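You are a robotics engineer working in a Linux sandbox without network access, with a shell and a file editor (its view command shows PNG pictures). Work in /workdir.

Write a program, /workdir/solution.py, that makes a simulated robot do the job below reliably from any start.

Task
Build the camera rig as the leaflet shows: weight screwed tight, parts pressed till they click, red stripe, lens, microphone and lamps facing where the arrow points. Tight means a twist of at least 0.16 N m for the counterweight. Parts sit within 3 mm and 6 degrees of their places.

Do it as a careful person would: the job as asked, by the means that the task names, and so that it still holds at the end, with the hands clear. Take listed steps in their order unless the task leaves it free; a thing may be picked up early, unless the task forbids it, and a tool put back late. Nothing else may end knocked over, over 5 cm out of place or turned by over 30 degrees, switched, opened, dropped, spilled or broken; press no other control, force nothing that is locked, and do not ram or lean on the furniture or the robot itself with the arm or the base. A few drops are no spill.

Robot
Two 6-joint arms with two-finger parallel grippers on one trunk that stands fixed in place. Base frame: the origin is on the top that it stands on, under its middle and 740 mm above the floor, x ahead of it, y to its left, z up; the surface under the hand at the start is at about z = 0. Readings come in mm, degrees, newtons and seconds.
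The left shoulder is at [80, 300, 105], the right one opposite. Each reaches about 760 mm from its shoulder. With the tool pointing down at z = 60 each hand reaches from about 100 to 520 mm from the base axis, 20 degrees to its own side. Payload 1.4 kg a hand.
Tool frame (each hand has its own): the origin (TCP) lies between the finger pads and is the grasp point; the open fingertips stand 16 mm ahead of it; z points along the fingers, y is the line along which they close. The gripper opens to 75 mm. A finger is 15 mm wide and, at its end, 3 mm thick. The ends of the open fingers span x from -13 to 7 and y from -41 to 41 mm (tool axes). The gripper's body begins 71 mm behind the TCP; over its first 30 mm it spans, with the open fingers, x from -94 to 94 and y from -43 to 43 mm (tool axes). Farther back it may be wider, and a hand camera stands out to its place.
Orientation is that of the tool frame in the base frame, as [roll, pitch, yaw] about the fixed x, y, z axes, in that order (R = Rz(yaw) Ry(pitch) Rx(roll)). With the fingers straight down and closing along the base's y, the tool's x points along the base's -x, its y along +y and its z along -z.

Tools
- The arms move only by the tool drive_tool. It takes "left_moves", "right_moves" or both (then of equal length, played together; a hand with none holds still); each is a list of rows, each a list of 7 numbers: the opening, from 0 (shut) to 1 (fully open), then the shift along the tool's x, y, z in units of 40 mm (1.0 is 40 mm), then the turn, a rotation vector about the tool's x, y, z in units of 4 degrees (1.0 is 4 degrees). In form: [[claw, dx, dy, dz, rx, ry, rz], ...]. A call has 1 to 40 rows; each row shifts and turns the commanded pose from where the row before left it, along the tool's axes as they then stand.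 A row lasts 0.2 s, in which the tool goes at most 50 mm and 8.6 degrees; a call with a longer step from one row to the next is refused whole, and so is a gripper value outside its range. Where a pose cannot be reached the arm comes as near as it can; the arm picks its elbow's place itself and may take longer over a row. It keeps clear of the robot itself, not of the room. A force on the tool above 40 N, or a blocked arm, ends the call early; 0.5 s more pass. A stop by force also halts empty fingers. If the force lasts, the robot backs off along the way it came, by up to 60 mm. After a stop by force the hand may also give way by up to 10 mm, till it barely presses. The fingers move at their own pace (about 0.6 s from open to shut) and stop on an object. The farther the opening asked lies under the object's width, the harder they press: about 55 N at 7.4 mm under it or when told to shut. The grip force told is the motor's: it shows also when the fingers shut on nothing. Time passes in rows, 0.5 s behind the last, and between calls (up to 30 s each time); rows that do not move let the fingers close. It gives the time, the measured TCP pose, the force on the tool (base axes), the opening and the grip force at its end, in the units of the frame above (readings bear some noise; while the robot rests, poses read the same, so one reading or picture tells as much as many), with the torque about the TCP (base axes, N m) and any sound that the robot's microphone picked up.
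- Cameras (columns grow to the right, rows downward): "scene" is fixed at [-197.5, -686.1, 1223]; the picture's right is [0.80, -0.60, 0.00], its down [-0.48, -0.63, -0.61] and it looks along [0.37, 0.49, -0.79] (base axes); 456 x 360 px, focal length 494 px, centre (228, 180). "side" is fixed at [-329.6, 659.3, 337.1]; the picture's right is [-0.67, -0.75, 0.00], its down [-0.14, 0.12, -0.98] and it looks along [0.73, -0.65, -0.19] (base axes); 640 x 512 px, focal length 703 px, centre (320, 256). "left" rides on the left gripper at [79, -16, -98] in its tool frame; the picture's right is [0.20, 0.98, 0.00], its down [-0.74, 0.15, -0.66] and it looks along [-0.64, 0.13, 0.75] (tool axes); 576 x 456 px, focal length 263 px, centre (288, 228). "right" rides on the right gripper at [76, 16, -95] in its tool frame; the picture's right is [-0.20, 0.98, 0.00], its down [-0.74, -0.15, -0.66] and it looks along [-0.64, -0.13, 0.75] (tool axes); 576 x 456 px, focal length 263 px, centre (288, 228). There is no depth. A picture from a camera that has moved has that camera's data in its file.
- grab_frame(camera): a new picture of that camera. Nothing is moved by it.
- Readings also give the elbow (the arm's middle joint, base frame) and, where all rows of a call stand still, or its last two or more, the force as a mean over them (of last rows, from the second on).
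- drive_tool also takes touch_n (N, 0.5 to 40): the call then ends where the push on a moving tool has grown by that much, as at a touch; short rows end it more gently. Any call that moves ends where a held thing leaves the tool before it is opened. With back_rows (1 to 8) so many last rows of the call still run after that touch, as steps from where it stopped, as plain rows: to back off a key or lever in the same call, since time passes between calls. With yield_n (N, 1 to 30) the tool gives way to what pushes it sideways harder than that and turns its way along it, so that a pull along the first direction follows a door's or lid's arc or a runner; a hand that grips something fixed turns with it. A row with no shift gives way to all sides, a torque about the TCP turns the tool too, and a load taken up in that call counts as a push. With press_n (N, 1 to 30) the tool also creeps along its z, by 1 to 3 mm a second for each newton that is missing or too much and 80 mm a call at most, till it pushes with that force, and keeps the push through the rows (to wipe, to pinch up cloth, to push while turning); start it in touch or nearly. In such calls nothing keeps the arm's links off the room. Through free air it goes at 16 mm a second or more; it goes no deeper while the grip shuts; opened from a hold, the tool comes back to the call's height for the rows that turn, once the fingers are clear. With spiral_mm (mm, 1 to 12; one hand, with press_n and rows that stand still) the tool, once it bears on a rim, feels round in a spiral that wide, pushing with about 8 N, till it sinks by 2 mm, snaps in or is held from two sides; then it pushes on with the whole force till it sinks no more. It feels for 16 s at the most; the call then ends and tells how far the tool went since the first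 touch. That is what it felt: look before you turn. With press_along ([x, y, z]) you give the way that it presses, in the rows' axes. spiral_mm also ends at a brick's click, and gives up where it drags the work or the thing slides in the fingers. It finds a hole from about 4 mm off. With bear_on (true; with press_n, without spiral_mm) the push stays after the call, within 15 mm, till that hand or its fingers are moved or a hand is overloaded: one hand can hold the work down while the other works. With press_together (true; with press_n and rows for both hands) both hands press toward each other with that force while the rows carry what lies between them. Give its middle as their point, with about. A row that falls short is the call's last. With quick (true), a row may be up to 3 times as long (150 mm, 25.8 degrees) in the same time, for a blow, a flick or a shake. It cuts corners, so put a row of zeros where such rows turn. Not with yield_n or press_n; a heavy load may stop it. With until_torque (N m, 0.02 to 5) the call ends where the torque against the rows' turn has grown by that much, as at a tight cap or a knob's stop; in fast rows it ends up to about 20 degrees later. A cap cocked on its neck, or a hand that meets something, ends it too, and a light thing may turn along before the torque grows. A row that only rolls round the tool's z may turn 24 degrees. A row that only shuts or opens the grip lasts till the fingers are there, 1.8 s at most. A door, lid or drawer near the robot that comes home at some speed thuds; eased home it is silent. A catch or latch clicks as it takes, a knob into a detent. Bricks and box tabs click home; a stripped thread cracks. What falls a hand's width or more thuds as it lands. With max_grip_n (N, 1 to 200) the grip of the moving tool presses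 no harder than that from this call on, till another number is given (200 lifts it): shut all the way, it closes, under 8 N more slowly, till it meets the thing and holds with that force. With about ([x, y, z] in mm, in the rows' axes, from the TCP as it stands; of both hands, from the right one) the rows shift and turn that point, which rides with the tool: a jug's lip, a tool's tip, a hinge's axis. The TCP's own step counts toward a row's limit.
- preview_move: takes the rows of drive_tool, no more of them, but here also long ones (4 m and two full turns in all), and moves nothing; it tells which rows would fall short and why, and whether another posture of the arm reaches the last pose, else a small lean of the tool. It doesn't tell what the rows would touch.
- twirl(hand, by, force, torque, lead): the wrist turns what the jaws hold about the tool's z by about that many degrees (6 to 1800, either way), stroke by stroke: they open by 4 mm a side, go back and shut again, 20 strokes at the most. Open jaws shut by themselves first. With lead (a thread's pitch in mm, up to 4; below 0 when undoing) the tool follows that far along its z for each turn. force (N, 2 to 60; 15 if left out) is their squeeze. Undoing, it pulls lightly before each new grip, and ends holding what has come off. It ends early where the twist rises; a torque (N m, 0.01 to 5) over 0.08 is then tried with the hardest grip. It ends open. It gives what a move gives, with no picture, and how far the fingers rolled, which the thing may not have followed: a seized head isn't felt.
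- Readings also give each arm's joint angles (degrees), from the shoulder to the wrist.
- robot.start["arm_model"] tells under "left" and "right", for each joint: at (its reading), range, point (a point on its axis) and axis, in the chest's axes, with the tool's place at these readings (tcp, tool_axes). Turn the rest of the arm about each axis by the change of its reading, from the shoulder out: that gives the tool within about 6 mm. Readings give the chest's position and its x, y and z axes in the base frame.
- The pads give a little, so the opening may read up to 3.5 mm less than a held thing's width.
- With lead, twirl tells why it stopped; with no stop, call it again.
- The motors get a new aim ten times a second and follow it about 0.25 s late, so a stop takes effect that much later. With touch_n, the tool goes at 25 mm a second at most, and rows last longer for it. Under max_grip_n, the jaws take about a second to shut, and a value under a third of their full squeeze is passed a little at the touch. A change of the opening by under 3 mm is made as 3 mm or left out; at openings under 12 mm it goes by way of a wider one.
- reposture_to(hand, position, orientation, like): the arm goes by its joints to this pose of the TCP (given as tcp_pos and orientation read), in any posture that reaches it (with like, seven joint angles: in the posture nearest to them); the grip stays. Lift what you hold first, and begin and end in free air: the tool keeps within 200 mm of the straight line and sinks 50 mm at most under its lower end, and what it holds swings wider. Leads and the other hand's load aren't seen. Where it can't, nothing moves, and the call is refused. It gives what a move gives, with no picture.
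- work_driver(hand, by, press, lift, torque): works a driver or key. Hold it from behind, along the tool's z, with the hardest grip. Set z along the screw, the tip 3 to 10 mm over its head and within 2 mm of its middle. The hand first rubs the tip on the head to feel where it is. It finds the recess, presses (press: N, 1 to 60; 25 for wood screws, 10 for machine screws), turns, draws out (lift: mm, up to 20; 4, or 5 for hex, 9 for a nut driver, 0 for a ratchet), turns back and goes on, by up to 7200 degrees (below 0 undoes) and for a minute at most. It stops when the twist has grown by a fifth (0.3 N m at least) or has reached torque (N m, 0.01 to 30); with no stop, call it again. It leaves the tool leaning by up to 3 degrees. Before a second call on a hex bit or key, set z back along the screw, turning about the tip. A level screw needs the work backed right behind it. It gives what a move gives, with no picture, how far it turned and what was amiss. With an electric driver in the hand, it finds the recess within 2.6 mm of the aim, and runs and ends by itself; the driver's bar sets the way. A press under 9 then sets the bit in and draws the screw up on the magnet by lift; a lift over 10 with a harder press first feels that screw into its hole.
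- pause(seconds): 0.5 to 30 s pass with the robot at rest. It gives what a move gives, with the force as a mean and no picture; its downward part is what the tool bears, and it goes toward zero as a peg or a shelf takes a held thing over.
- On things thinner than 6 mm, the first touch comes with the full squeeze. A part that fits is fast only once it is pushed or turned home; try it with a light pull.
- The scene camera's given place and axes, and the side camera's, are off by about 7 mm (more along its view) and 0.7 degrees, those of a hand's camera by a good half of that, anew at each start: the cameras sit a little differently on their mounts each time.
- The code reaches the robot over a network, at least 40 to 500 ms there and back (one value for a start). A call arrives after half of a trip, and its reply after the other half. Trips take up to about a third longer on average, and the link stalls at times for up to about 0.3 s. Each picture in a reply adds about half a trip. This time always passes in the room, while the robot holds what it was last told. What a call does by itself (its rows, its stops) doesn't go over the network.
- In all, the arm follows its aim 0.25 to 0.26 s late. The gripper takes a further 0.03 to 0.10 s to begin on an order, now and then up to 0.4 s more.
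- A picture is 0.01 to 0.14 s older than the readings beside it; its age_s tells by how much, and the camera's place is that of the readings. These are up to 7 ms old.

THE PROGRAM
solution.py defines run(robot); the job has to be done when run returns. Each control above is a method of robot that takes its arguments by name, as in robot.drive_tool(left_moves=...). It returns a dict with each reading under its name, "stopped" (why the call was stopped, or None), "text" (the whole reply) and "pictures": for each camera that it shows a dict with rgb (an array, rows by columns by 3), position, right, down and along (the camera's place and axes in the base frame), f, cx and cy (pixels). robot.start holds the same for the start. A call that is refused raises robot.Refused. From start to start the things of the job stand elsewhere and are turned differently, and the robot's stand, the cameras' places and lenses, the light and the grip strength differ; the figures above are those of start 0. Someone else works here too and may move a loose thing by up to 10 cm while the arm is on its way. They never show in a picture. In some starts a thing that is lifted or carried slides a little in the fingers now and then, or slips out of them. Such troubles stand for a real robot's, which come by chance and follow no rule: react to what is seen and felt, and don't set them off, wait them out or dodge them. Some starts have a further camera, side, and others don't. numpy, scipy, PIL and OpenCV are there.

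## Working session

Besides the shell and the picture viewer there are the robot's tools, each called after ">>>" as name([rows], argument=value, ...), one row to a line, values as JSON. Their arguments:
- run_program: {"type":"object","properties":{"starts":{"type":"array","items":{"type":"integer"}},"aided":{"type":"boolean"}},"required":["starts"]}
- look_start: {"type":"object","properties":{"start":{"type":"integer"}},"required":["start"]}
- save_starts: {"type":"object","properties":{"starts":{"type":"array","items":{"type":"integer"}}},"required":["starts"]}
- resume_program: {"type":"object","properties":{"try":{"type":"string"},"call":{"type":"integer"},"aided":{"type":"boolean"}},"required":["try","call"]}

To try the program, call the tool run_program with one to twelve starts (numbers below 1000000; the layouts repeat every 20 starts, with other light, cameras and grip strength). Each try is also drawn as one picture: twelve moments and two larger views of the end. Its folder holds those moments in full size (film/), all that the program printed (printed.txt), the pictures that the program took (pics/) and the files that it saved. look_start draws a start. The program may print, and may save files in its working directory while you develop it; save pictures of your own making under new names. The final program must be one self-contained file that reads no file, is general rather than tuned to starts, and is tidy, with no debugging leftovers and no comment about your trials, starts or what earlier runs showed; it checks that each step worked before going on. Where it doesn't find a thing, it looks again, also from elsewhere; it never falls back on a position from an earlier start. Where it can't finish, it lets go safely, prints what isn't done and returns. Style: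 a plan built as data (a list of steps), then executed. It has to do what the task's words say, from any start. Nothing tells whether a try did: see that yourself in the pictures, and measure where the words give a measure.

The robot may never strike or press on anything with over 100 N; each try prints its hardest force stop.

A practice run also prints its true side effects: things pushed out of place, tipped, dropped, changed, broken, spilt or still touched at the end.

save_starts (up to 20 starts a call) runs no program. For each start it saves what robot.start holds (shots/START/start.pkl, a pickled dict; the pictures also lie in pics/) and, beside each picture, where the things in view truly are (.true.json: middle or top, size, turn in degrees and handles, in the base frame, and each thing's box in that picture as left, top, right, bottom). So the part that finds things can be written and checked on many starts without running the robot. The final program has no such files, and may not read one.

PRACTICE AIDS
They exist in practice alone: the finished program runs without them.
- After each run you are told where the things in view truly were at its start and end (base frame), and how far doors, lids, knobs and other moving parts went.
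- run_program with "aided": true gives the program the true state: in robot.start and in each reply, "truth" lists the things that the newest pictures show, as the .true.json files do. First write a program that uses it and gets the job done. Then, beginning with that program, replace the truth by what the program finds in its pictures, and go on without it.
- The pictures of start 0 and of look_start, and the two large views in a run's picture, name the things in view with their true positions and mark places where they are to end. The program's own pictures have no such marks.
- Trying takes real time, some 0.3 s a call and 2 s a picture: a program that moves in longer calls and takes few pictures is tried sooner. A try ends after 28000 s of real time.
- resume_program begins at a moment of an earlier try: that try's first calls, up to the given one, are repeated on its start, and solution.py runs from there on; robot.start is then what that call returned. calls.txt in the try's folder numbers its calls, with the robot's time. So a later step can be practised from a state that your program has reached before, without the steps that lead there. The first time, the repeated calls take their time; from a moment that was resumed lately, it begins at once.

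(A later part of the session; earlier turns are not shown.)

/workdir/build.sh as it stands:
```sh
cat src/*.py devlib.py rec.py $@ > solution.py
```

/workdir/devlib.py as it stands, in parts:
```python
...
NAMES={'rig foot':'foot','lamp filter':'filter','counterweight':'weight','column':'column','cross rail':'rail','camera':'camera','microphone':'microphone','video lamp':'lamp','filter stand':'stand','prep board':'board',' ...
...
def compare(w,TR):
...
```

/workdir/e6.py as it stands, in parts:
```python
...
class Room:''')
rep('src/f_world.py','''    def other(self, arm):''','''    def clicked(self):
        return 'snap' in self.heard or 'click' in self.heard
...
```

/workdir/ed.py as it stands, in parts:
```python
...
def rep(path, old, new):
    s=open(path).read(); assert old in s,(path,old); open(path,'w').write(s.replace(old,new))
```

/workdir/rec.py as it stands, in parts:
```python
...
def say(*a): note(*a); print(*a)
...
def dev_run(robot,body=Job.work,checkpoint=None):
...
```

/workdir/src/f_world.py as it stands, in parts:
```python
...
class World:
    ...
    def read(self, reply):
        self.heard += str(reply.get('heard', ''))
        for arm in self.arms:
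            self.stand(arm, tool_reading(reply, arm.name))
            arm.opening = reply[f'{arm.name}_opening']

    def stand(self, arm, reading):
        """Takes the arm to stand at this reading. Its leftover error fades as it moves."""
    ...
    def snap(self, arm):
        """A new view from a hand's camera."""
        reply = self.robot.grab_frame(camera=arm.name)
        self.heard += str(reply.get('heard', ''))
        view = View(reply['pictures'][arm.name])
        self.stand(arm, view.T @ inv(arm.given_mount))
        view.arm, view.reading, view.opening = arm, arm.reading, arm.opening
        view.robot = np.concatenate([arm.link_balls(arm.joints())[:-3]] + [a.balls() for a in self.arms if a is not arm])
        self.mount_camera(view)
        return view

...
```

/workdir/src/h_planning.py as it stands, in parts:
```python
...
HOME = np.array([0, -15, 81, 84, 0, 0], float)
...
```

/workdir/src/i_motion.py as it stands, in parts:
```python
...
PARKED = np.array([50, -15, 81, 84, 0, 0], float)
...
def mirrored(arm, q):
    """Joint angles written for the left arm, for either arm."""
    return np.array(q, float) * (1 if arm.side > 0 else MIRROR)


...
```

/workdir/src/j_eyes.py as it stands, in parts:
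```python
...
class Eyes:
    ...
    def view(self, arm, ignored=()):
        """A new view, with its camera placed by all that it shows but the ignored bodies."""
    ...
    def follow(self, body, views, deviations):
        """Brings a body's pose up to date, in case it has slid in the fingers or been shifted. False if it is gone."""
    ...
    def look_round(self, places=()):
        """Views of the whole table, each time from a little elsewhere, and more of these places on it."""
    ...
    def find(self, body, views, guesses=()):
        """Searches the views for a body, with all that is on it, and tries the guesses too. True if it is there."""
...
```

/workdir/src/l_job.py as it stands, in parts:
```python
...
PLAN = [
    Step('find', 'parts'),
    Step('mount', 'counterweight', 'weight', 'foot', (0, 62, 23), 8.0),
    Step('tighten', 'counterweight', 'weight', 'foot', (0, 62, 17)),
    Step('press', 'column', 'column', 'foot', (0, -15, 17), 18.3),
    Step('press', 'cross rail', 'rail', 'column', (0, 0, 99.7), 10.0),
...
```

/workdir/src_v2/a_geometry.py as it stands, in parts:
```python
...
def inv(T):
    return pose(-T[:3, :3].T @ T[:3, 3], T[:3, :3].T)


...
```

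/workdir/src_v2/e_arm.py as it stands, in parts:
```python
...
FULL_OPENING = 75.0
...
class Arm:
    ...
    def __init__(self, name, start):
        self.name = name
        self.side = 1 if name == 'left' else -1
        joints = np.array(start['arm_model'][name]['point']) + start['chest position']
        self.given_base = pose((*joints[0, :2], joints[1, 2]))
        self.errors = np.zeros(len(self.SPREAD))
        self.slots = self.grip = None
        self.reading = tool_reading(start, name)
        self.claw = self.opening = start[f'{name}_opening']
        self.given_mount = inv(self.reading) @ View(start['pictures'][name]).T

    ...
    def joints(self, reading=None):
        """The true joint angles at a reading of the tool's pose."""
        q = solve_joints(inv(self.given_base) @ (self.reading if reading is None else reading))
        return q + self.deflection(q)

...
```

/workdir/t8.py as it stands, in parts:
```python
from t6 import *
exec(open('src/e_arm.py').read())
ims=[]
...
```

```bash
cd /workdir; cat ed.py load.py cal.py t26.py tr.sh; ls runs | tr '\n' ' '; python - <<'E'
import re
s=open('src/f_world.py').read()
s=s.replace("""        self.stand(arm, view.T @ inv(arm.given_mount))
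""","")
open('src/f_world.py','w').write(s)
E
rm -f v/cal_*.pkl
cat > x7.py <<'E'
def only_find(job):
    job.find(PLAN[0])
    seen={}
    for _,_,r in job.world.robot.log:
        for t in (r.get('truth') or []):
            if t['name'] in NAMES: seen[t['name']+str(t['centre'])]=t
    say(compare(job.world,list(seen.values())))
def run(robot): dev_run(robot,only_find)
E
bash build.sh x7.py; python -c "import solution"
```

```text
def sub(path, a, b, new):
    s=open(path).read(); i=s.index(a); j=s.index(b,i) if b else len(s)
    open(path,'w').write(s[:i]+new+s[j:])
def rep(path, old, new):
    s=open(path).read(); assert old in s,(path,old); open(path,'w').write(s.replace(old,new))
import glob,pickle,json,time,sys
for _f in sorted(glob.glob('/workdir/src/*.py')): exec(compile(open(_f).read(),_f,'exec'))
exec(compile(open('/workdir/devlib.py').read(),'devlib.py','exec'))
exec(compile(open('/workdir/rec.py').read(),'rec.py','exec'))
from load import *
import os
_P=[]
_mp=make_parts
def cached_parts():
    import hashlib
    h=hashlib.md5(b''.join(open(f'/workdir/src/{n}.py','rb').read() for n in('b_shapes','c_parts'))).hexdigest()[:8]; f=f'/workdir/v/parts_{h}.pkl'
    if not _P:
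        if not os.path.exists(f): pickle.dump(_mp(),open(f,'wb'))
        _P.append(pickle.load(open(f,'rb')))
    return _P[0]
import load; load.make_parts=cached_parts
def calibrated(run):
    r=Replay(run); job=Job(Recorder(r)); w=job.world; V=survey_views(r,w); f=f'/workdir/v/cal_{run}.pkl'
    if os.path.exists(f): restore(job,pickle.load(open(f,'rb'))); job.eyes.place_cameras(V)
    else: job.eyes.calibrate(V,job.foot,job.board); pickle.dump(snapshot(job),open(f,'wb'))
    return job,V,r
def show(job,V,body):
    F=Finder(job.world,V,body); C=F.candidates(5)
    cov=np.diag(spread(8, 8) ** 2) if F.loose else np.diag(spread((8, 8, 0.01), (0.01, 0.01, 5)) ** 2)
    for T in C:
        f=F.fit_on_floor(T,cov); print(rpy(T).round(),'->',rpy(f[0]),'len %.0f share %.2f agree %.2f rate %.0f sunk %.1f'%(f[1],f[2],F.agreement(f[0]),F.rate(f[0][None])[0],F.rested(f[0][None])[0,2,3]-f[0][2,3]))
    b=F.best(C); print(b and (rpy(b[0]),b[1]))
def world_line(w): return ' '.join('%s%s'%(b.name[:4],np.r_[b.middle(),rpy(b.place())[3:]].round().astype(int).tolist() if b.found else '?') for b in w.bodies)
from cal import *
for run in sys.argv[1:]:
    job,V,r=calibrated(run); w=job.world; E=job.eyes; t=time.time()
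    find=E.find
    def f(b,V,g=()):
        ok=find(b,V,g)
        if not ok and b.part.exact:
            p=b.part; b.part=Part(w.solids(b)) if b.name=='stand' else p; print(b.name); show(job,V,b); b.part=p
        return ok
    E.find=f; E.rounds=1; E.look_round=lambda: V; E.calibrate=lambda *a:None; job.find(PLAN[0])
    print(run,'%.0f'%(time.time()-t),compare(w,r.truth()))
# compact trace: tr.sh RUN FROM TO
awk -v a=$2 -v b=$3 '{ if (match($0,/#[0-9]+/)) n=substr($0,RSTART+1,RLENGTH-1)+0; if (n>=a && n<=b) print }' runs/$1/trace.txt | sed -e 's/ drive / /; s/{foot [^}]*}//; s/, /,/g; s/  */ /g; s/stops so far: [0-9]*,the hardest at [0-9]* N//; s/the [a-z]* tool went since the first touch/went/; s/ (left hand)//; s/ (right hand)//' | cut -c1-${4:-230}
002_start1 003_start1 004_start1 005_start1 006_start1 007_start0 007_start3 008_start1 009_start1 010_start1 011_start1 012_start1 013_start1 014_start1 014_start2 015_start1 015_start2 
```

>>> run_program(starts=[100,101,102,103,104,105,106,107,108,109], aided=true)

```text
start 100: the program ran to its end; ended at 98 s after 40 calls; force stops 0; side effects: none; picture: runs/016_start100/film.png
truly, at the start (base frame, mm): rig foot middle [318.0, -70.0, 28.0], turned -90.0 degrees; lamp filter middle [273.0, -360.0, 49.0], turned -90.0 degrees; lamp filter middle [323.0, -360.0, 49.0], turned -90.0 degrees; counterweight middle [245.0, -230.0, 26.0], turned -112.0 degrees; column middle [268.0, 70.0, 65.0], turned -90.0 degrees; cross rail middle [527.0, -204.0, 14.0], turned -87.0 degrees; camera middle [192.0, 154.0, 46.0], turned 20.0 degrees; microphone middle [473.0, 224.0, 33.0], turned -87.0 degrees; video lamp middle [438.0, -295.0, 58.0], turned -94.0 degrees; video lamp middle [470.0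, -402.0, 58.0], turned 50.0 degrees; filter stand middle [298.0, -360.0, 18.0], turned -90.0 degrees; towel tub middle [433.0, 475.0, 30.0], turned -90.0 degrees; blue tea towel middle [437.0, 477.0, 20.0], its own corners [[512.0, 385.0, 12.0], [474.0, 581.0, 5.0], [358.0, 575.0, 22.0], [354.0, 384.0, 44.0]], 25% lying open; camera rig leaflet middle [629.0, 169.0, 133.0], turned -90.0 degrees; prep board middle [353.0, -70.0, 5.0], turned -90.0 degrees; orange t-shirt middle [641.0, -225.0, 40.0], its own corners (two of the hem, then the upper outer ends) [[661.0, -175.0, 5.0], [657.0, -240.0, 6.0], [662.0, -310.0, 5.0], [600.0, -159.0, 5.0]], the middle of its top edge [649.0, -277.0, 52.0], 17% lying open
truly, at the end (base frame, mm): rig foot middle [318.0, -70.0, 28.0], turned -90.0 degrees; lamp filter middle [273.0, -360.0, 49.0], turned -90.0 degrees; lamp filter middle [323.0, -360.0, 49.0], turned -90.0 degrees; counterweight middle [245.0, -230.0, 26.0], turned -112.0 degrees; column middle [268.0, 70.0, 65.0], turned -90.0 degrees; cross rail middle [527.0, -204.0, 14.0], turned -87.0 degrees; camera middle [192.0, 154.0, 46.0], turned 20.0 degrees; microphone middle [473.0, 224.0, 33.0], turned -87.0 degrees; video lamp middle [438.0, -295.0, 58.0], turned -94.0 degrees; video lamp middle [470.0, -402.0, 58.0], turned 50.0 degrees; filter stand middle [298.0, -360.0, 18.0], turned -90.0 degrees; blue tea towel middle [437.0, 477.0, 20.0], its own corners [[512.0, 385.0, 12.0], [474.0, 581.0, 5.0], [358.0, 575.0, 22.0], [354.0, 384.0, 44.0]], 25% lying open; towel tub middle [433.0, 475.0, 30.0], turned -90.0 degrees; green napkin middle [434.0, -578.0, 20.0], its own corners [[363.0, -666.0, 6.0], [509.0, -658.0, 6.0], [512.0, -522.0, 7.0], [354.0,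 -528.0, 5.0]], 27% lying open; napkin tub middle [433.0, -645.0, 30.0], turned -90.0 degrees; red napkin middle [433.0, -711.0, 20.0], its own corners [[355.0, -764.0, 23.0], [513.0, -770.0, 7.0], [512.0, -647.0, 5.0], [358.0, -648.0, 10.0]], 24% lying open
foot:1.1 boar:0.1 stan:0.5 filt:0.5 filt:0.5 leaf:3.1 tub:1.3 tub![6, -17, -4, 4, 0] tub:2.0 column:MISSING rail:0.6 came:1.3 lamp:1.1 lamp:MISSING micr:1.0 weig:0.7
calls 40 cpu 96 wall 370

start 101: the program ran to its end; ended at 95 s after 40 calls; force stops 0; side effects: none; picture: runs/016_start101/film.png
truly, at the start (base frame, mm): rig foot middle [318.0, 30.0, 28.0], turned -90.0 degrees; lamp filter middle [273.0, -260.0, 49.0], turned -90.0 degrees; lamp filter middle [323.0, -260.0, 49.0], turned -90.0 degrees; counterweight middle [297.0, -137.0, 26.0], turned -16.0 degrees; column middle [268.0, 170.0, 65.0], turned -90.0 degrees; cross rail middle [465.0, 30.0, 24.0], turned -90.0 degrees; camera middle [270.0, 262.0, 47.0], turned 16.0 degrees; microphone middle [455.0, 319.0, 33.0], turned 24.0 degrees; video lamp middle [391.0, -220.0, 58.0], turned 176.0 degrees; video lamp middle [438.0, -300.0, 58.0], turned -86.0 degrees; filter stand middle [298.0, -260.0, 18.0], turned -90.0 degrees; green napkin middle [434.0, -478.0, 20.0], its own corners [[363.0, -566.0, 6.0], [509.0, -558.0, 6.0], [512.0, -422.0, 7.0], [354.0, -428.0, 5.0]], 27% lying open; camera rig leaflet middle [627.0, 259.0, 133.0], turned -90.0 degrees; napkin tub middle [433.0, -545.0, 30.0], turned -90.0 degrees; prep board middle [353.0, 30.0, 5.0], turned -90.0 degrees; towel tub middle [433.0, 575.0, 30.0], turned -90.0 degrees
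truly, at the end (base frame, mm): rig foot middle [318.0, 30.0, 28.0], turned -90.0 degrees; lamp filter middle [273.0, -260.0, 49.0], turned -90.0 degrees; lamp filter middle [323.0, -260.0, 49.0], turned -90.0 degrees; counterweight middle [297.0, -137.0, 26.0], turned -16.0 degrees; column middle [268.0, 170.0, 65.0], turned -90.0 degrees; cross rail middle [465.0, 30.0, 24.0], turned -90.0 degrees; camera middle [270.0, 262.0, 47.0], turned 16.0 degrees; microphone middle [455.0, 319.0, 33.0], turned 24.0 degrees; video lamp middle [391.0, -220.0, 58.0], turned 176.0 degrees; video lamp middle [438.0, -300.0, 58.0], turned -86.0 degrees; green napkin middle [434.0, -478.0, 20.0], its own corners [[363.0, -566.0, 6.0], [509.0, -558.0, 6.0], [512.0, -422.0, 7.0], [354.0, -428.0, 5.0]], 27% lying open; napkin tub middle [433.0, -545.0, 30.0], turned -90.0 degrees; towel tub middle [433.0, 575.0, 30.0], turned -90.0 degrees; blue tea towel middle [437.0, 577.0, 20.0], its own corners [[512.0, 485.0, 12.0], [474.0, 681.0, 5.0], [358.0, 675.0, 22.0], [354.0, 484.0, 44.0]], 25% lying open; red napkin middle [433.0, -611.0, 20.0], its own corners [[355.0, -664.0, 23.0], [513.0, -670.0, 7.0], [512.0, -547.0, 5.0], [358.0, -548.0, 10.0]], 24% lying open; filter stand middle [298.0, -260.0, 18.0], turned -90.0 degrees
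foot:1.4 boar:1.1 stan:1.1 filt:1.0 filt:1.2 leaf![-11, -8, 0, 3, 0] tub:1.6 tub:1.0 tub![14, 25, -4, -8, 0] tub![92, -10, -4, -23, 0] colu:1.7 rail:1.2 came:1.9 lamp:1.2 lamp:MISSING micr:2.9 weig:0.6
calls 40 cpu 91 wall 381

start 102: the program ran to its end; ended at 98 s after 40 calls; force stops 0; side effects: none; picture: runs/016_start102/film.png
truly, at the start (base frame, mm): rig foot middle [322.0, -54.0, 28.0], turned -89.0 degrees; lamp filter middle [280.0, -345.0, 49.0], turned -89.0 degrees; lamp filter middle [330.0, -344.0, 49.0], turned -89.0 degrees; counterweight middle [248.0, -234.0, 26.0], turned -117.0 degrees; column middle [270.0, 85.0, 65.0], turned -89.0 degrees; cross rail middle [469.0, -53.0, 24.0], turned -89.0 degrees; camera middle [223.0, 190.0, 47.0], turned 145.0 degrees; microphone middle [467.0, 249.0, 33.0], turned 26.0 degrees; video lamp middle [387.0, -346.0, 58.0], turned -71.0 degrees; video lamp middle [506.0, -303.0, 58.0], turned -74.0 degrees; filter stand middle [305.0, -344.0, 18.0], turned -89.0 degrees; towel tub middle [433.0, 475.0, 30.0], turned -90.0 degrees; blue tea towel middle [437.0, 477.0, 20.0], its own corners [[512.0, 385.0, 12.0], [474.0, 581.0, 5.0], [358.0, 575.0, 22.0], [354.0, 384.0, 44.0]], 25% lying open; camera rig leaflet middle [623.0, 160.0, 133.0], turned -90.0 degrees; orange t-shirt middle [641.0, -225.0, 40.0], its own corners (two of the hem, then the upper outer ends) [[661.0, -175.0, 5.0], [657.0, -240.0, 6.0], [662.0, -310.0, 5.0], [600.0, -159.0, 5.0]], the middle of its top edge [649.0, -277.0, 52.0], 17% lying open; prep board middle [357.0, -54.0, 5.0], turned -89.0 degrees
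truly, at the end (base frame, mm): rig foot middle [322.0, -54.0, 28.0], turned -89.0 degrees; lamp filter middle [280.0, -345.0, 49.0], turned -89.0 degrees; lamp filter middle [330.0, -344.0, 49.0], turned -89.0 degrees; counterweight middle [248.0, -234.0, 26.0], turned -117.0 degrees; column middle [270.0, 85.0, 65.0], turned -89.0 degrees; cross rail middle [469.0, -53.0, 24.0], turned -89.0 degrees; camera middle [223.0, 190.0, 47.0], turned 145.0 degrees; microphone middle [467.0, 249.0, 33.0], turned 26.0 degrees; video lamp middle [387.0, -346.0, 58.0], turned -71.0 degrees; video lamp middle [506.0, -303.0, 58.0], turned -74.0 degrees; filter stand middle [305.0, -344.0, 18.0], turned -89.0 degrees; blue tea towel middle [437.0, 477.0, 20.0], its own corners [[512.0, 385.0, 12.0], [474.0, 581.0, 5.0], [358.0, 575.0, 22.0], [354.0, 384.0, 44.0]], 25% lying open; towel tub middle [433.0, 475.0, 30.0], turned -90.0 degrees; green napkin middle [434.0, -578.0, 20.0], its own corners [[363.0, -666.0, 6.0], [509.0, -658.0, 6.0], [512.0, -522.0, 7.0], [354.0, -528.0, 5.0]], 27% lying open; napkin tub middle [433.0, -645.0, 30.0], turned -90.0 degrees; red napkin middle [433.0, -711.0, 20.0], its own corners [[355.0, -764.0, 23.0], [513.0, -770.0, 7.0], [512.0, -647.0, 5.0], [358.0, -648.0, 10.0]], 24% lying open
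foot:1.0 boar:0.5 stan:1.3 filt:1.3 filt:1.3 leaf![-11, -5, 0, 3, 0] tub:2.3 tub:3.0 tub![10, 16, -4, -13, 0] tub![52, 143, -4, 84, 0] colu:0.4 rail:0.7 came:0.5 lamp:1.6 lamp:1.3 micr:1.4 weig:1.1
calls 40 cpu 85 wall 358

start 103: the program ran to its end; ended at 97 s after 40 calls; force stops 0; side effects: none; picture: runs/016_start103/film.png
truly, at the start (base frame, mm): rig foot middle [325.0, -51.0, 28.0], turned -84.0 degrees; lamp filter middle [273.0, -360.0, 49.0], turned -90.0 degrees; lamp filter middle [323.0, -360.0, 49.0], turned -90.0 degrees; counterweight middle [296.0, -246.0, 26.0], turned -95.0 degrees; column middle [268.0, 70.0, 65.0], turned -90.0 degrees; cross rail middle [453.0, 121.0, 24.0], turned -91.0 degrees; camera middle [217.0, 178.0, 47.0], turned 18.0 degrees; microphone middle [373.0, 268.0, 33.0], turned -136.0 degrees; video lamp middle [522.0, -306.0, 54.0], turned 38.0 degrees; video lamp middle [561.0, -383.0, 49.0], turned 155.0 degrees; filter stand middle [298.0, -360.0, 18.0], turned -90.0 degrees; towel tub middle [433.0, 475.0, 30.0], turned -90.0 degrees; blue tea towel middle [437.0, 477.0, 20.0], its own corners [[512.0, 385.0, 12.0], [474.0, 581.0, 5.0], [358.0, 575.0, 22.0], [354.0, 384.0, 44.0]], 25% lying open; camera rig leaflet middle [627.0, 169.0, 133.0], turned -91.0 degrees; prep board middle [353.0, -70.0, 5.0], turned -90.0 degrees; orange t-shirt middle [642.0, -225.0, 40.0], its own corners (two of the hem, then the upper outer ends) [[663.0, -174.0, 5.0], [659.0, -240.0, 6.0], [664.0, -309.0, 5.0], [600.0, -158.0, 5.0]], the middle of its top edge [650.0, -280.0, 46.0], 17% lying open
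truly, at the end (base frame, mm): rig foot middle [325.0, -51.0, 28.0], turned -84.0 degrees; lamp filter middle [273.0, -360.0, 49.0], turned -90.0 degrees; lamp filter middle [323.0, -360.0, 49.0], turned -90.0 degrees; counterweight middle [296.0, -246.0, 26.0], turned -95.0 degrees; column middle [268.0, 70.0, 65.0], turned -90.0 degrees; cross rail middle [453.0, 121.0, 24.0], turned -91.0 degrees; camera middle [217.0, 178.0, 47.0], turned 18.0 degrees; microphone middle [373.0, 268.0, 33.0], turned -136.0 degrees; video lamp middle [522.0, -306.0, 54.0], turned 38.0 degrees; video lamp middle [561.0, -383.0, 49.0], turned 155.0 degrees; filter stand middle [298.0, -360.0, 18.0], turned -90.0 degrees; blue tea towel middle [437.0, 477.0, 20.0], its own corners [[512.0, 385.0, 12.0], [474.0, 581.0, 5.0], [358.0, 575.0, 22.0], [354.0, 384.0, 44.0]], 25% lying open; towel tub middle [433.0, 475.0, 30.0], turned -90.0 degrees; green napkin middle [434.0, -578.0, 20.0], its own corners [[363.0, -666.0, 6.0], [509.0, -658.0, 6.0], [512.0, -522.0, 7.0], [354.0, -528.0, 5.0]], 27% lying open; napkin tub middle [433.0, -645.0, 30.0], turned -90.0 degrees; red napkin middle [433.0, -711.0, 20.0], its own corners [[355.0, -764.0, 23.0], [513.0, -770.0, 7.0], [512.0, -647.0, 5.0], [358.0, -648.0, 10.0]], 24% lying open
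foot:1.6 boar:1.1 stan:1.0 filt:1.1 filt:1.0 leaf:3.9 tub:1.0 tub:2.6 tub![9, -39, -4, -4, 0] tub![24, 93, -4, -14, 0] colu:1.0 rail:0.7 came:0.3 lamp:1.4 lamp:1.6 micr:1.5 weig:1.7
calls 40 cpu 86 wall 368

start 104: the program ran to its end; ended at 97 s after 40 calls; force stops 0; side effects: none; picture: runs/016_start104/film.png
truly, at the start (base frame, mm): rig foot middle [268.0, -20.0, 28.0], turned -90.0 degrees; lamp filter middle [223.0, -310.0, 49.0], turned -90.0 degrees; lamp filter middle [273.0, -310.0, 49.0], turned -90.0 degrees; counterweight middle [176.0, -142.0, 26.0], turned -109.0 degrees; column middle [218.0, 120.0, 65.0], turned -90.0 degrees; cross rail middle [408.0, -14.0, 24.0], turned 89.0 degrees; camera middle [161.0, 204.0, 47.0], turned -94.0 degrees; microphone middle [282.0, 152.0, 33.0], turned -20.0 degrees; video lamp middle [281.0, -187.0, 58.0], turned -104.0 degrees; video lamp middle [343.0, -332.0, 58.0], turned 14.0 degrees; filter stand middle [248.0, -310.0, 18.0], turned -90.0 degrees; camera rig leaflet middle [580.0, 211.0, 133.0], turned -88.0 degrees; orange t-shirt middle [591.0, -175.0, 40.0], its own corners (two of the hem, then the upper outer ends) [[611.0, -125.0, 5.0], [607.0, -190.0, 6.0], [612.0, -260.0, 5.0], [550.0, -109.0, 5.0]], the middle of its top edge [599.0, -227.0, 52.0], 17% lying open; blue tea towel middle [387.0, 527.0, 20.0], its own corners [[462.0, 435.0, 12.0], [424.0, 631.0, 5.0], [308.0, 625.0, 22.0], [304.0, 434.0, 44.0]], 25% lying open; towel tub middle [383.0, 525.0, 30.0], turned -90.0 degrees; laundry tub middle [596.0, -175.0, 35.0], turned -90.0 degrees
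truly, at the end (base frame, mm): rig foot middle [268.0, -20.0, 28.0], turned -90.0 degrees; lamp filter middle [223.0, -310.0, 49.0], turned -90.0 degrees; lamp filter middle [273.0, -310.0, 49.0], turned -90.0 degrees; counterweight middle [176.0, -142.0, 26.0], turned -109.0 degrees; column middle [218.0, 120.0, 65.0], turned -90.0 degrees; cross rail middle [408.0, -14.0, 24.0], turned 89.0 degrees; camera middle [161.0, 204.0, 47.0], turned -94.0 degrees; microphone middle [282.0, 152.0, 33.0], turned -20.0 degrees; video lamp middle [281.0, -187.0, 58.0], turned -104.0 degrees; video lamp middle [343.0, -332.0, 58.0], turned 14.0 degrees; green napkin middle [384.0, -528.0, 20.0], its own corners [[313.0, -616.0, 6.0], [459.0, -608.0, 6.0], [462.0, -472.0, 7.0], [304.0, -478.0, 5.0]], 27% lying open; blue tea towel middle [387.0, 527.0, 20.0], its own corners [[462.0, 435.0, 12.0], [424.0, 631.0, 5.0], [308.0, 625.0, 22.0], [304.0, 434.0, 44.0]], 25% lying open; towel tub middle [383.0, 525.0, 30.0], turned -90.0 degrees; napkin tub middle [383.0, -595.0, 30.0], turned -90.0 degrees; filter stand middle [248.0, -310.0, 18.0], turned -90.0 degrees; red napkin middle [383.0, -661.0, 20.0], its own corners [[305.0, -714.0, 23.0], [463.0, -720.0, 7.0], [462.0, -597.0, 5.0], [308.0, -598.0, 10.0]], 24% lying open
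foot:1.0 boar:0.8 stan:0.7 filt:0.7 filt:0.7 leaf:2.6 tub:1.0 tub:8.0 tub:7.5 tub![35, 143, -4, -87, 0] colu:0.9 rail:0.4 came:1.1 lamp:0.4 lamp:0.8 micr:1.3 weig:0.8
calls 40 cpu 86 wall 346

start 105: the program ran to its end; ended at 16 s after 1 calls; force stops 0; side effects: none; picture: runs/016_start105/film.png
truly, at the start (base frame, mm): rig foot middle [319.0, 13.0, 28.0], turned -90.0 degrees; lamp filter middle [275.0, -277.0, 49.0], turned -90.0 degrees; lamp filter middle [325.0, -277.0, 49.0], turned -90.0 degrees; counterweight middle [190.0, -137.0, 22.0], turned 107.0 degrees; column middle [268.0, 153.0, 65.0], turned -90.0 degrees; cross rail middle [466.0, 13.0, 24.0], turned -90.0 degrees; camera middle [256.0, 241.0, 47.0], turned -42.0 degrees; microphone middle [418.0, 339.0, 33.0], turned -112.0 degrees; video lamp middle [430.0, -222.0, 58.0], turned -26.0 degrees; video lamp middle [484.0, -319.0, 58.0], turned -127.0 degrees; filter stand middle [300.0, -277.0, 18.0], turned -90.0 degrees; green napkin middle [434.0, -478.0, 20.0], its own corners [[363.0, -566.0, 6.0], [509.0, -558.0, 6.0], [512.0, -422.0, 7.0], [354.0, -428.0, 5.0]], 27% lying open; camera rig leaflet middle [623.0, 260.0, 133.0], turned -90.0 degrees; napkin tub middle [433.0, -545.0, 30.0], turned -90.0 degrees; towel tub middle [433.0, 575.0, 30.0], turned -90.0 degrees; blue tea towel middle [437.0, 577.0, 20.0], its own corners [[512.0, 485.0, 12.0], [474.0, 681.0, 5.0], [358.0, 675.0, 22.0], [354.0, 484.0, 44.0]], 25% lying open
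truly, at the end (base frame, mm): rig foot middle [319.0, 13.0, 28.0], turned -90.0 degrees; lamp filter middle [275.0, -277.0, 49.0], turned -90.0 degrees; lamp filter middle [325.0, -277.0, 49.0], turned -90.0 degrees; counterweight middle [190.0, -137.0, 22.0], turned 107.0 degrees; column middle [268.0, 153.0, 65.0], turned -90.0 degrees; cross rail middle [466.0, 13.0, 24.0], turned -90.0 degrees; camera middle [256.0, 241.0, 47.0], turned -42.0 degrees; microphone middle [418.0, 339.0, 33.0], turned -112.0 degrees; video lamp middle [430.0, -222.0, 58.0], turned -26.0 degrees; video lamp middle [484.0, -319.0, 58.0], turned -127.0 degrees; filter stand middle [300.0, -277.0, 18.0], turned -90.0 degrees; green napkin middle [434.0, -478.0, 20.0], its own corners [[363.0, -566.0, 6.0], [509.0, -558.0, 6.0], [512.0, -422.0, 7.0], [354.0, -428.0, 5.0]], 27% lying open; camera rig leaflet middle [623.0, 260.0, 133.0], turned -90.0 degrees; napkin tub middle [433.0, -545.0, 30.0], turned -90.0 degrees; towel tub middle [433.0, 575.0, 30.0], turned -90.0 degrees; blue tea towel middle [437.0, 577.0, 20.0], its own corners [[512.0, 485.0, 12.0], [474.0, 681.0, 5.0], [358.0, 675.0, 22.0], [354.0, 484.0, 44.0]], 25% lying open
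ED)])
    ~~~~~~~~~~~~~~~~~^^^^^^^^^^^^^^^^^^^^^^^^^^^^^^^^^^^^^^^^^^^^^^^^^^
  File "solution.py", line 1588, in follow
    if self.drive(arm, arm.tool_at(np.array(path)))['stopped']:
       ~~~~~~~~~~^^^^^^^^^^^^^^^^^^^^^^^^^^^^^^^^^^
  File "solution.py", line 1525, in drive
    return self.rows(arm, list(map(difference, aims, aims[1:])), **options)
           ~~~~~~~~~^^^^^^^^^^^^^^^^^^^^^^^^^^^^^^^^^^^^^^^^^^^^^^^^^^^^^^^
  File "solution.py", line 1506, in rows
    reply = self.robot.drive_tool(**{f'{arm.name}_moves': rows[k:k + 40]}, **options)
  File "solution.py", line 2495, in f
    r=getattr(s.r,name)(**k); s.log.append((name,k,r))
           ~~~~~~~~~~~~^^
Refused: 1.0013333333333332 is not a number from 0 to 1

calls 1 cpu 17 wall 61

start 106: the program ran to its end; ended at 108 s after 40 calls; force stops 0; side effects: none; picture: runs/016_start106/film.png
truly, at the start (base frame, mm): rig foot middle [320.0, 70.0, 28.0], turned -90.0 degrees; lamp filter middle [275.0, -220.0, 49.0], turned -90.0 degrees; lamp filter middle [325.0, -220.0, 49.0], turned -90.0 degrees; counterweight middle [193.0, -94.0, 23.0], turned -29.0 degrees; column middle [270.0, 210.0, 65.0], turned -90.0 degrees; cross rail middle [456.0, 117.0, 24.0], turned -88.0 degrees; camera middle [269.0, 319.0, 47.0], turned -28.0 degrees; microphone middle [402.0, 322.0, 33.0], turned 180.0 degrees; video lamp middle [596.0, -272.0, 14.0], turned 84.0 degrees; video lamp middle [400.0, -261.0, 58.0], turned -128.0 degrees; filter stand middle [300.0, -220.0, 18.0], turned -90.0 degrees; green napkin middle [434.0, -428.0, 20.0], its own corners [[363.0, -516.0, 6.0], [509.0, -508.0, 6.0], [512.0, -372.0, 7.0], [354.0, -378.0, 5.0]], 27% lying open; camera rig leaflet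 middle [632.0, 304.0, 133.0], turned -89.0 degrees; napkin tub middle [433.0, -495.0, 30.0], turned -90.0 degrees; prep board middle [355.0, 71.0, 5.0], turned -90.0 degrees; red napkin middle [433.0, -561.0, 20.0], its own corners [[355.0, -614.0, 23.0], [513.0, -620.0, 7.0], [512.0, -497.0, 5.0], [358.0, -498.0, 10.0]], 24% lying open
truly, at the end (base frame, mm): rig foot middle [320.0, 70.0, 28.0], turned -90.0 degrees; lamp filter middle [275.0, -220.0, 49.0], turned -90.0 degrees; lamp filter middle [325.0, -220.0, 49.0], turned -90.0 degrees; counterweight middle [193.0, -94.0, 23.0], turned -29.0 degrees; column middle [270.0, 210.0, 65.0], turned -90.0 degrees; cross rail middle [456.0, 117.0, 24.0], turned -88.0 degrees; camera middle [269.0, 319.0, 47.0], turned -28.0 degrees; microphone middle [402.0, 322.0, 33.0], turned 180.0 degrees; video lamp middle [596.0, -272.0, 14.0], turned 84.0 degrees; video lamp middle [400.0, -261.0, 58.0], turned -128.0 degrees; napkin tub middle [433.0, -495.0, 30.0], turned -90.0 degrees; green napkin middle [434.0, -428.0, 20.0], its own corners [[363.0, -516.0, 6.0], [509.0, -508.0, 6.0], [512.0, -372.0, 7.0], [354.0, -378.0, 5.0]], 27% lying open; red napkin middle [433.0, -561.0, 20.0], its own corners [[355.0, -614.0, 23.0], [513.0, -620.0, 7.0], [512.0, -497.0, 5.0], [358.0, -498.0, 10.0]], 24% lying open; towel tub middle [433.0, 625.0, 30.0], turned -90.0 degrees; blue tea towel middle [437.0, 627.0, 20.0], its own corners [[512.0, 535.0, 12.0], [474.0, 731.0, 5.0], [358.0, 725.0, 22.0], [354.0, 534.0, 44.0]], 25% lying open; filter stand middle [300.0, -220.0, 18.0], turned -90.0 degrees
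foot:1.0 boar:1.2 stan:1.0 filt:0.9 filt:1.1 leaf![-10, 2, 0, 1, 0] tub:2.3 tub:2.6 tub![3, -28, -4, 2, 0] tub![65, 107, -4, 71, 0] colu:0.7 rail:0.7 came:0.6 lamp:1.3 lamp:MISSING micr:1.2 weig:2.1
calls 40 cpu 94 wall 378

start 107: the program ran to its end; ended at 16 s after 1 calls; force stops 0; side effects: none; picture: runs/016_start107/film.png
truly, at the start (base frame, mm): rig foot middle [318.0, 30.0, 28.0], turned -90.0 degrees; lamp filter middle [273.0, -260.0, 49.0], turned -90.0 degrees; lamp filter middle [323.0, -260.0, 49.0], turned -90.0 degrees; counterweight middle [256.0, -98.0, 26.0], turned -168.0 degrees; column middle [268.0, 170.0, 65.0], turned -90.0 degrees; cross rail middle [476.0, 116.0, 24.0], turned -95.0 degrees; camera middle [246.0, 258.0, 47.0], turned -98.0 degrees; microphone middle [403.0, 316.0, 33.0], turned -44.0 degrees; video lamp middle [454.0, -201.0, 58.0], turned -58.0 degrees; video lamp middle [403.0, -288.0, 58.0], turned 51.0 degrees; filter stand middle [298.0, -260.0, 18.0], turned -90.0 degrees; green napkin middle [434.0, -478.0, 20.0], its own corners [[363.0, -566.0, 6.0], [509.0, -558.0, 6.0], [512.0, -422.0, 7.0], [354.0, -428.0, 5.0]], 27% lying open; camera rig leaflet middle [623.0, 260.0, 133.0], turned -90.0 degrees; napkin tub middle [433.0, -545.0, 30.0], turned -90.0 degrees; prep board middle [353.0, 30.0, 5.0], turned -90.0 degrees; towel tub middle [433.0, 575.0, 30.0], turned -90.0 degrees
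truly, at the end (base frame, mm): rig foot middle [318.0, 30.0, 28.0], turned -90.0 degrees; lamp filter middle [273.0, -260.0, 49.0], turned -90.0 degrees; lamp filter middle [323.0, -260.0, 49.0], turned -90.0 degrees; counterweight middle [256.0, -98.0, 26.0], turned -168.0 degrees; column middle [268.0, 170.0, 65.0], turned -90.0 degrees; cross rail middle [476.0, 116.0, 24.0], turned -95.0 degrees; camera middle [246.0, 258.0, 47.0], turned -98.0 degrees; microphone middle [403.0, 316.0, 33.0], turned -44.0 degrees; video lamp middle [454.0, -201.0, 58.0], turned -58.0 degrees; video lamp middle [403.0, -288.0, 58.0], turned 51.0 degrees; filter stand middle [298.0, -260.0, 18.0], turned -90.0 degrees; green napkin middle [434.0, -478.0, 20.0], its own corners [[363.0, -566.0, 6.0], [509.0, -558.0, 6.0], [512.0, -422.0, 7.0], [354.0, -428.0, 5.0]], 27% lying open; camera rig leaflet middle [623.0, 260.0, 133.0], turned -90.0 degrees; napkin tub middle [433.0, -545.0, 30.0], turned -90.0 degrees; prep board middle [353.0, 30.0, 5.0], turned -90.0 degrees; towel tub middle [433.0, 575.0, 30.0], turned -90.0 degrees
ED)])
    ~~~~~~~~~~~~~~~~~^^^^^^^^^^^^^^^^^^^^^^^^^^^^^^^^^^^^^^^^^^^^^^^^^^
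  File "solution.py", line 1588, in follow
    if self.drive(arm, arm.tool_at(np.array(path)))['stopped']:
       ~~~~~~~~~~^^^^^^^^^^^^^^^^^^^^^^^^^^^^^^^^^^
  File "solution.py", line 1525, in drive
    return self.rows(arm, list(map(difference, aims, aims[1:])), **options)
           ~~~~~~~~~^^^^^^^^^^^^^^^^^^^^^^^^^^^^^^^^^^^^^^^^^^^^^^^^^^^^^^^
  File "solution.py", line 1506, in rows
    reply = self.robot.drive_tool(**{f'{arm.name}_moves': rows[k:k + 40]}, **options)
  File "solution.py", line 2495, in f
    r=getattr(s.r,name)(**k); s.log.append((name,k,r))
           ~~~~~~~~~~~~^^
Refused: 1.0013333333333332 is not a number from 0 to 1

calls 1 cpu 16 wall 48

start 108: the program ran to its end; ended at 106 s after 40 calls; force stops 0; side effects: none; picture: runs/016_start108/film.png
truly, at the start (base frame, mm): rig foot middle [318.0, 130.0, 28.0], turned -90.0 degrees; lamp filter middle [273.0, -160.0, 49.0], turned -90.0 degrees; lamp filter middle [323.0, -160.0, 49.0], turned -90.0 degrees; counterweight middle [268.0, -20.0, 26.0], turned -90.0 degrees; column middle [268.0, 270.0, 65.0], turned -90.0 degrees; cross rail middle [455.0, 166.0, 24.0], turned 86.0 degrees; camera middle [256.0, 402.0, 47.0], turned 156.0 degrees; microphone middle [401.0, 408.0, 33.0], turned 56.0 degrees; video lamp middle [432.0, -120.0, 58.0], turned -111.0 degrees; video lamp middle [456.0, -232.0, 58.0], turned 65.0 degrees; green napkin middle [434.0, -378.0, 20.0], its own corners [[363.0, -466.0, 6.0], [509.0, -458.0, 6.0], [512.0, -322.0, 7.0], [354.0, -328.0, 5.0]], 27% lying open; napkin tub middle [433.0, -445.0, 30.0], turned -90.0 degrees; filter stand middle [298.0, -160.0, 18.0], turned -90.0 degrees; prep board middle [353.0, 130.0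, 5.0], turned -90.0 degrees; camera rig leaflet middle [631.0, 365.0, 133.0], turned -91.0 degrees; red napkin middle [433.0, -511.0, 20.0], its own corners [[355.0, -564.0, 23.0], [513.0, -570.0, 7.0], [512.0, -447.0, 5.0], [358.0, -448.0, 10.0]], 24% lying open
truly, at the end (base frame, mm): rig foot middle [318.0, 130.0, 28.0], turned -90.0 degrees; lamp filter middle [273.0, -160.0, 49.0], turned -90.0 degrees; lamp filter middle [323.0, -160.0, 49.0], turned -90.0 degrees; counterweight middle [268.0, -20.0, 26.0], turned -90.0 degrees; column middle [268.0, 270.0, 65.0], turned -90.0 degrees; cross rail middle [455.0, 166.0, 24.0], turned 86.0 degrees; camera middle [256.0, 402.0, 47.0], turned 156.0 degrees; microphone middle [401.0, 408.0, 33.0], turned 56.0 degrees; video lamp middle [432.0, -120.0, 58.0], turned -111.0 degrees; video lamp middle [456.0, -232.0, 58.0], turned 65.0 degrees; red napkin middle [433.0, -511.0, 20.0], its own corners [[355.0, -564.0, 23.0], [513.0, -570.0, 7.0], [512.0, -447.0, 5.0], [358.0, -448.0, 10.0]], 24% lying open; napkin tub middle [433.0, -445.0, 30.0], turned -90.0 degrees; green napkin middle [434.0, -378.0, 20.0], its own corners [[363.0, -466.0, 6.0], [509.0, -458.0, 6.0], [512.0, -322.0, 7.0], [354.0, -328.0, 5.0]], 27% lying open; towel tub middle [433.0, 675.0, 30.0], turned -90.0 degrees; blue tea towel middle [437.0, 677.0, 20.0], its own corners [[512.0, 585.0, 12.0], [474.0, 781.0, 5.0], [358.0, 775.0, 22.0], [354.0, 584.0, 44.0]], 25% lying open; filter stand middle [298.0, -160.0, 18.0], turned -90.0 degrees
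foot:1.3 boar:0.7 stan:0.4 filt:0.4 filt:0.4 leaf:3.4 tub:2.7 tub![12, -7, -4, 0, 0] tub:4.9 colu:1.8 rail:0.8 came:1.9 lamp:1.0 lamp:0.9 micr:1.9 weig![280, 286, 0, 0, 68]
calls 40 cpu 89 wall 382

start 109: the program ran to its end; ended at 99 s after 40 calls; force stops 0; side effects: none; picture: runs/016_start109/film.png
truly, at the start (base frame, mm): rig foot middle [318.0, 30.0, 28.0], turned -90.0 degrees; lamp filter middle [273.0, -260.0, 49.0], turned -90.0 degrees; lamp filter middle [323.0, -260.0, 49.0], turned -90.0 degrees; counterweight middle [210.0, -127.0, 26.0], turned -79.0 degrees; column middle [268.0, 170.0, 65.0], turned -90.0 degrees; cross rail middle [400.0, -90.0, 24.0], turned 4.0 degrees; camera middle [274.0, 298.0, 47.0], turned -84.0 degrees; microphone middle [375.0, 285.0, 33.0], turned -139.0 degrees; video lamp middle [544.0, -349.0, 14.0], turned 29.0 degrees; video lamp middle [404.0, -252.0, 58.0], turned -177.0 degrees; filter stand middle [298.0, -260.0, 18.0], turned -90.0 degrees; green napkin middle [434.0, -478.0, 20.0], its own corners [[363.0, -566.0, 6.0], [509.0, -558.0, 6.0], [512.0, -422.0, 7.0], [354.0, -428.0, 5.0]], 27% lying open; camera rig leaflet middle [623.0, 260.0, 133.0], turned -90.0 degrees; napkin tub middle [433.0, -545.0, 30.0], turned -90.0 degrees; prep board middle [353.0, 30.0, 5.0], turned -90.0 degrees; towel tub middle [433.0, 575.0, 30.0], turned -90.0 degrees
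truly, at the end (base frame, mm): rig foot middle [318.0, 30.0, 28.0], turned -90.0 degrees; lamp filter middle [273.0, -260.0, 49.0], turned -90.0 degrees; lamp filter middle [323.0, -260.0, 49.0], turned -90.0 degrees; counterweight middle [210.0, -127.0, 26.0], turned -79.0 degrees; column middle [268.0, 170.0, 65.0], turned -90.0 degrees; cross rail middle [400.0, -90.0, 24.0], turned 4.0 degrees; camera middle [274.0, 298.0, 47.0], turned -84.0 degrees; microphone middle [375.0, 285.0, 33.0], turned -139.0 degrees; video lamp middle [544.0, -349.0, 14.0], turned 29.0 degrees; video lamp middle [404.0, -252.0, 58.0], turned -177.0 degrees; green napkin middle [434.0, -478.0, 20.0], its own corners [[363.0, -566.0, 6.0], [509.0, -558.0, 6.0], [512.0, -422.0, 7.0], [354.0, -428.0, 5.0]], 27% lying open; napkin tub middle [433.0, -545.0, 30.0], turned -90.0 degrees; towel tub middle [433.0, 575.0, 30.0], turned -90.0 degrees; blue tea towel middle [437.0, 577.0, 20.0], its own corners [[512.0, 485.0, 12.0], [474.0, 681.0, 5.0], [358.0, 675.0, 22.0], [354.0, 484.0, 44.0]], 25% lying open; red napkin middle [433.0, -611.0, 20.0], its own corners [[355.0, -664.0, 23.0], [513.0, -670.0, 7.0], [512.0, -547.0, 5.0], [358.0, -548.0, 10.0]], 24% lying open; filter stand middle [298.0, -260.0, 18.0], turned -90.0 degrees
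foot:1.0 boar:0.2 stan:1.1 filt:1.1 filt:1.0 leaf:4.5 tub:2.1 tub:2.6 tub![15, 32, -4, -10, 0] colu:1.0 rail:0.3 came:0.1 lamp:0.6 lamp:1.3 micr:1.1 weig:0.9
calls 40 cpu 86 wall 351
```

```bash
cd /workdir; python - <<'E'
from ed import *
rep('src/e_arm.py',"self.claw = self.opening = start[f'{name}_opening']","self.claw = self.opening = min(start[f'{name}_opening'], FULL_OPENING)")
E
cat > x7.py <<'E'
def run(robot): dev_run(robot,lambda job:([job.hands.follow(arm, [arm.joints(), HOME, mirrored(arm, PARKED)]) for arm in job.world.arms],job.eyes.look_round()))
E
bash build.sh x7.py; python -c "import solution"; du -sh runs/016_start100
```

```text
32M	runs/016_start100
```

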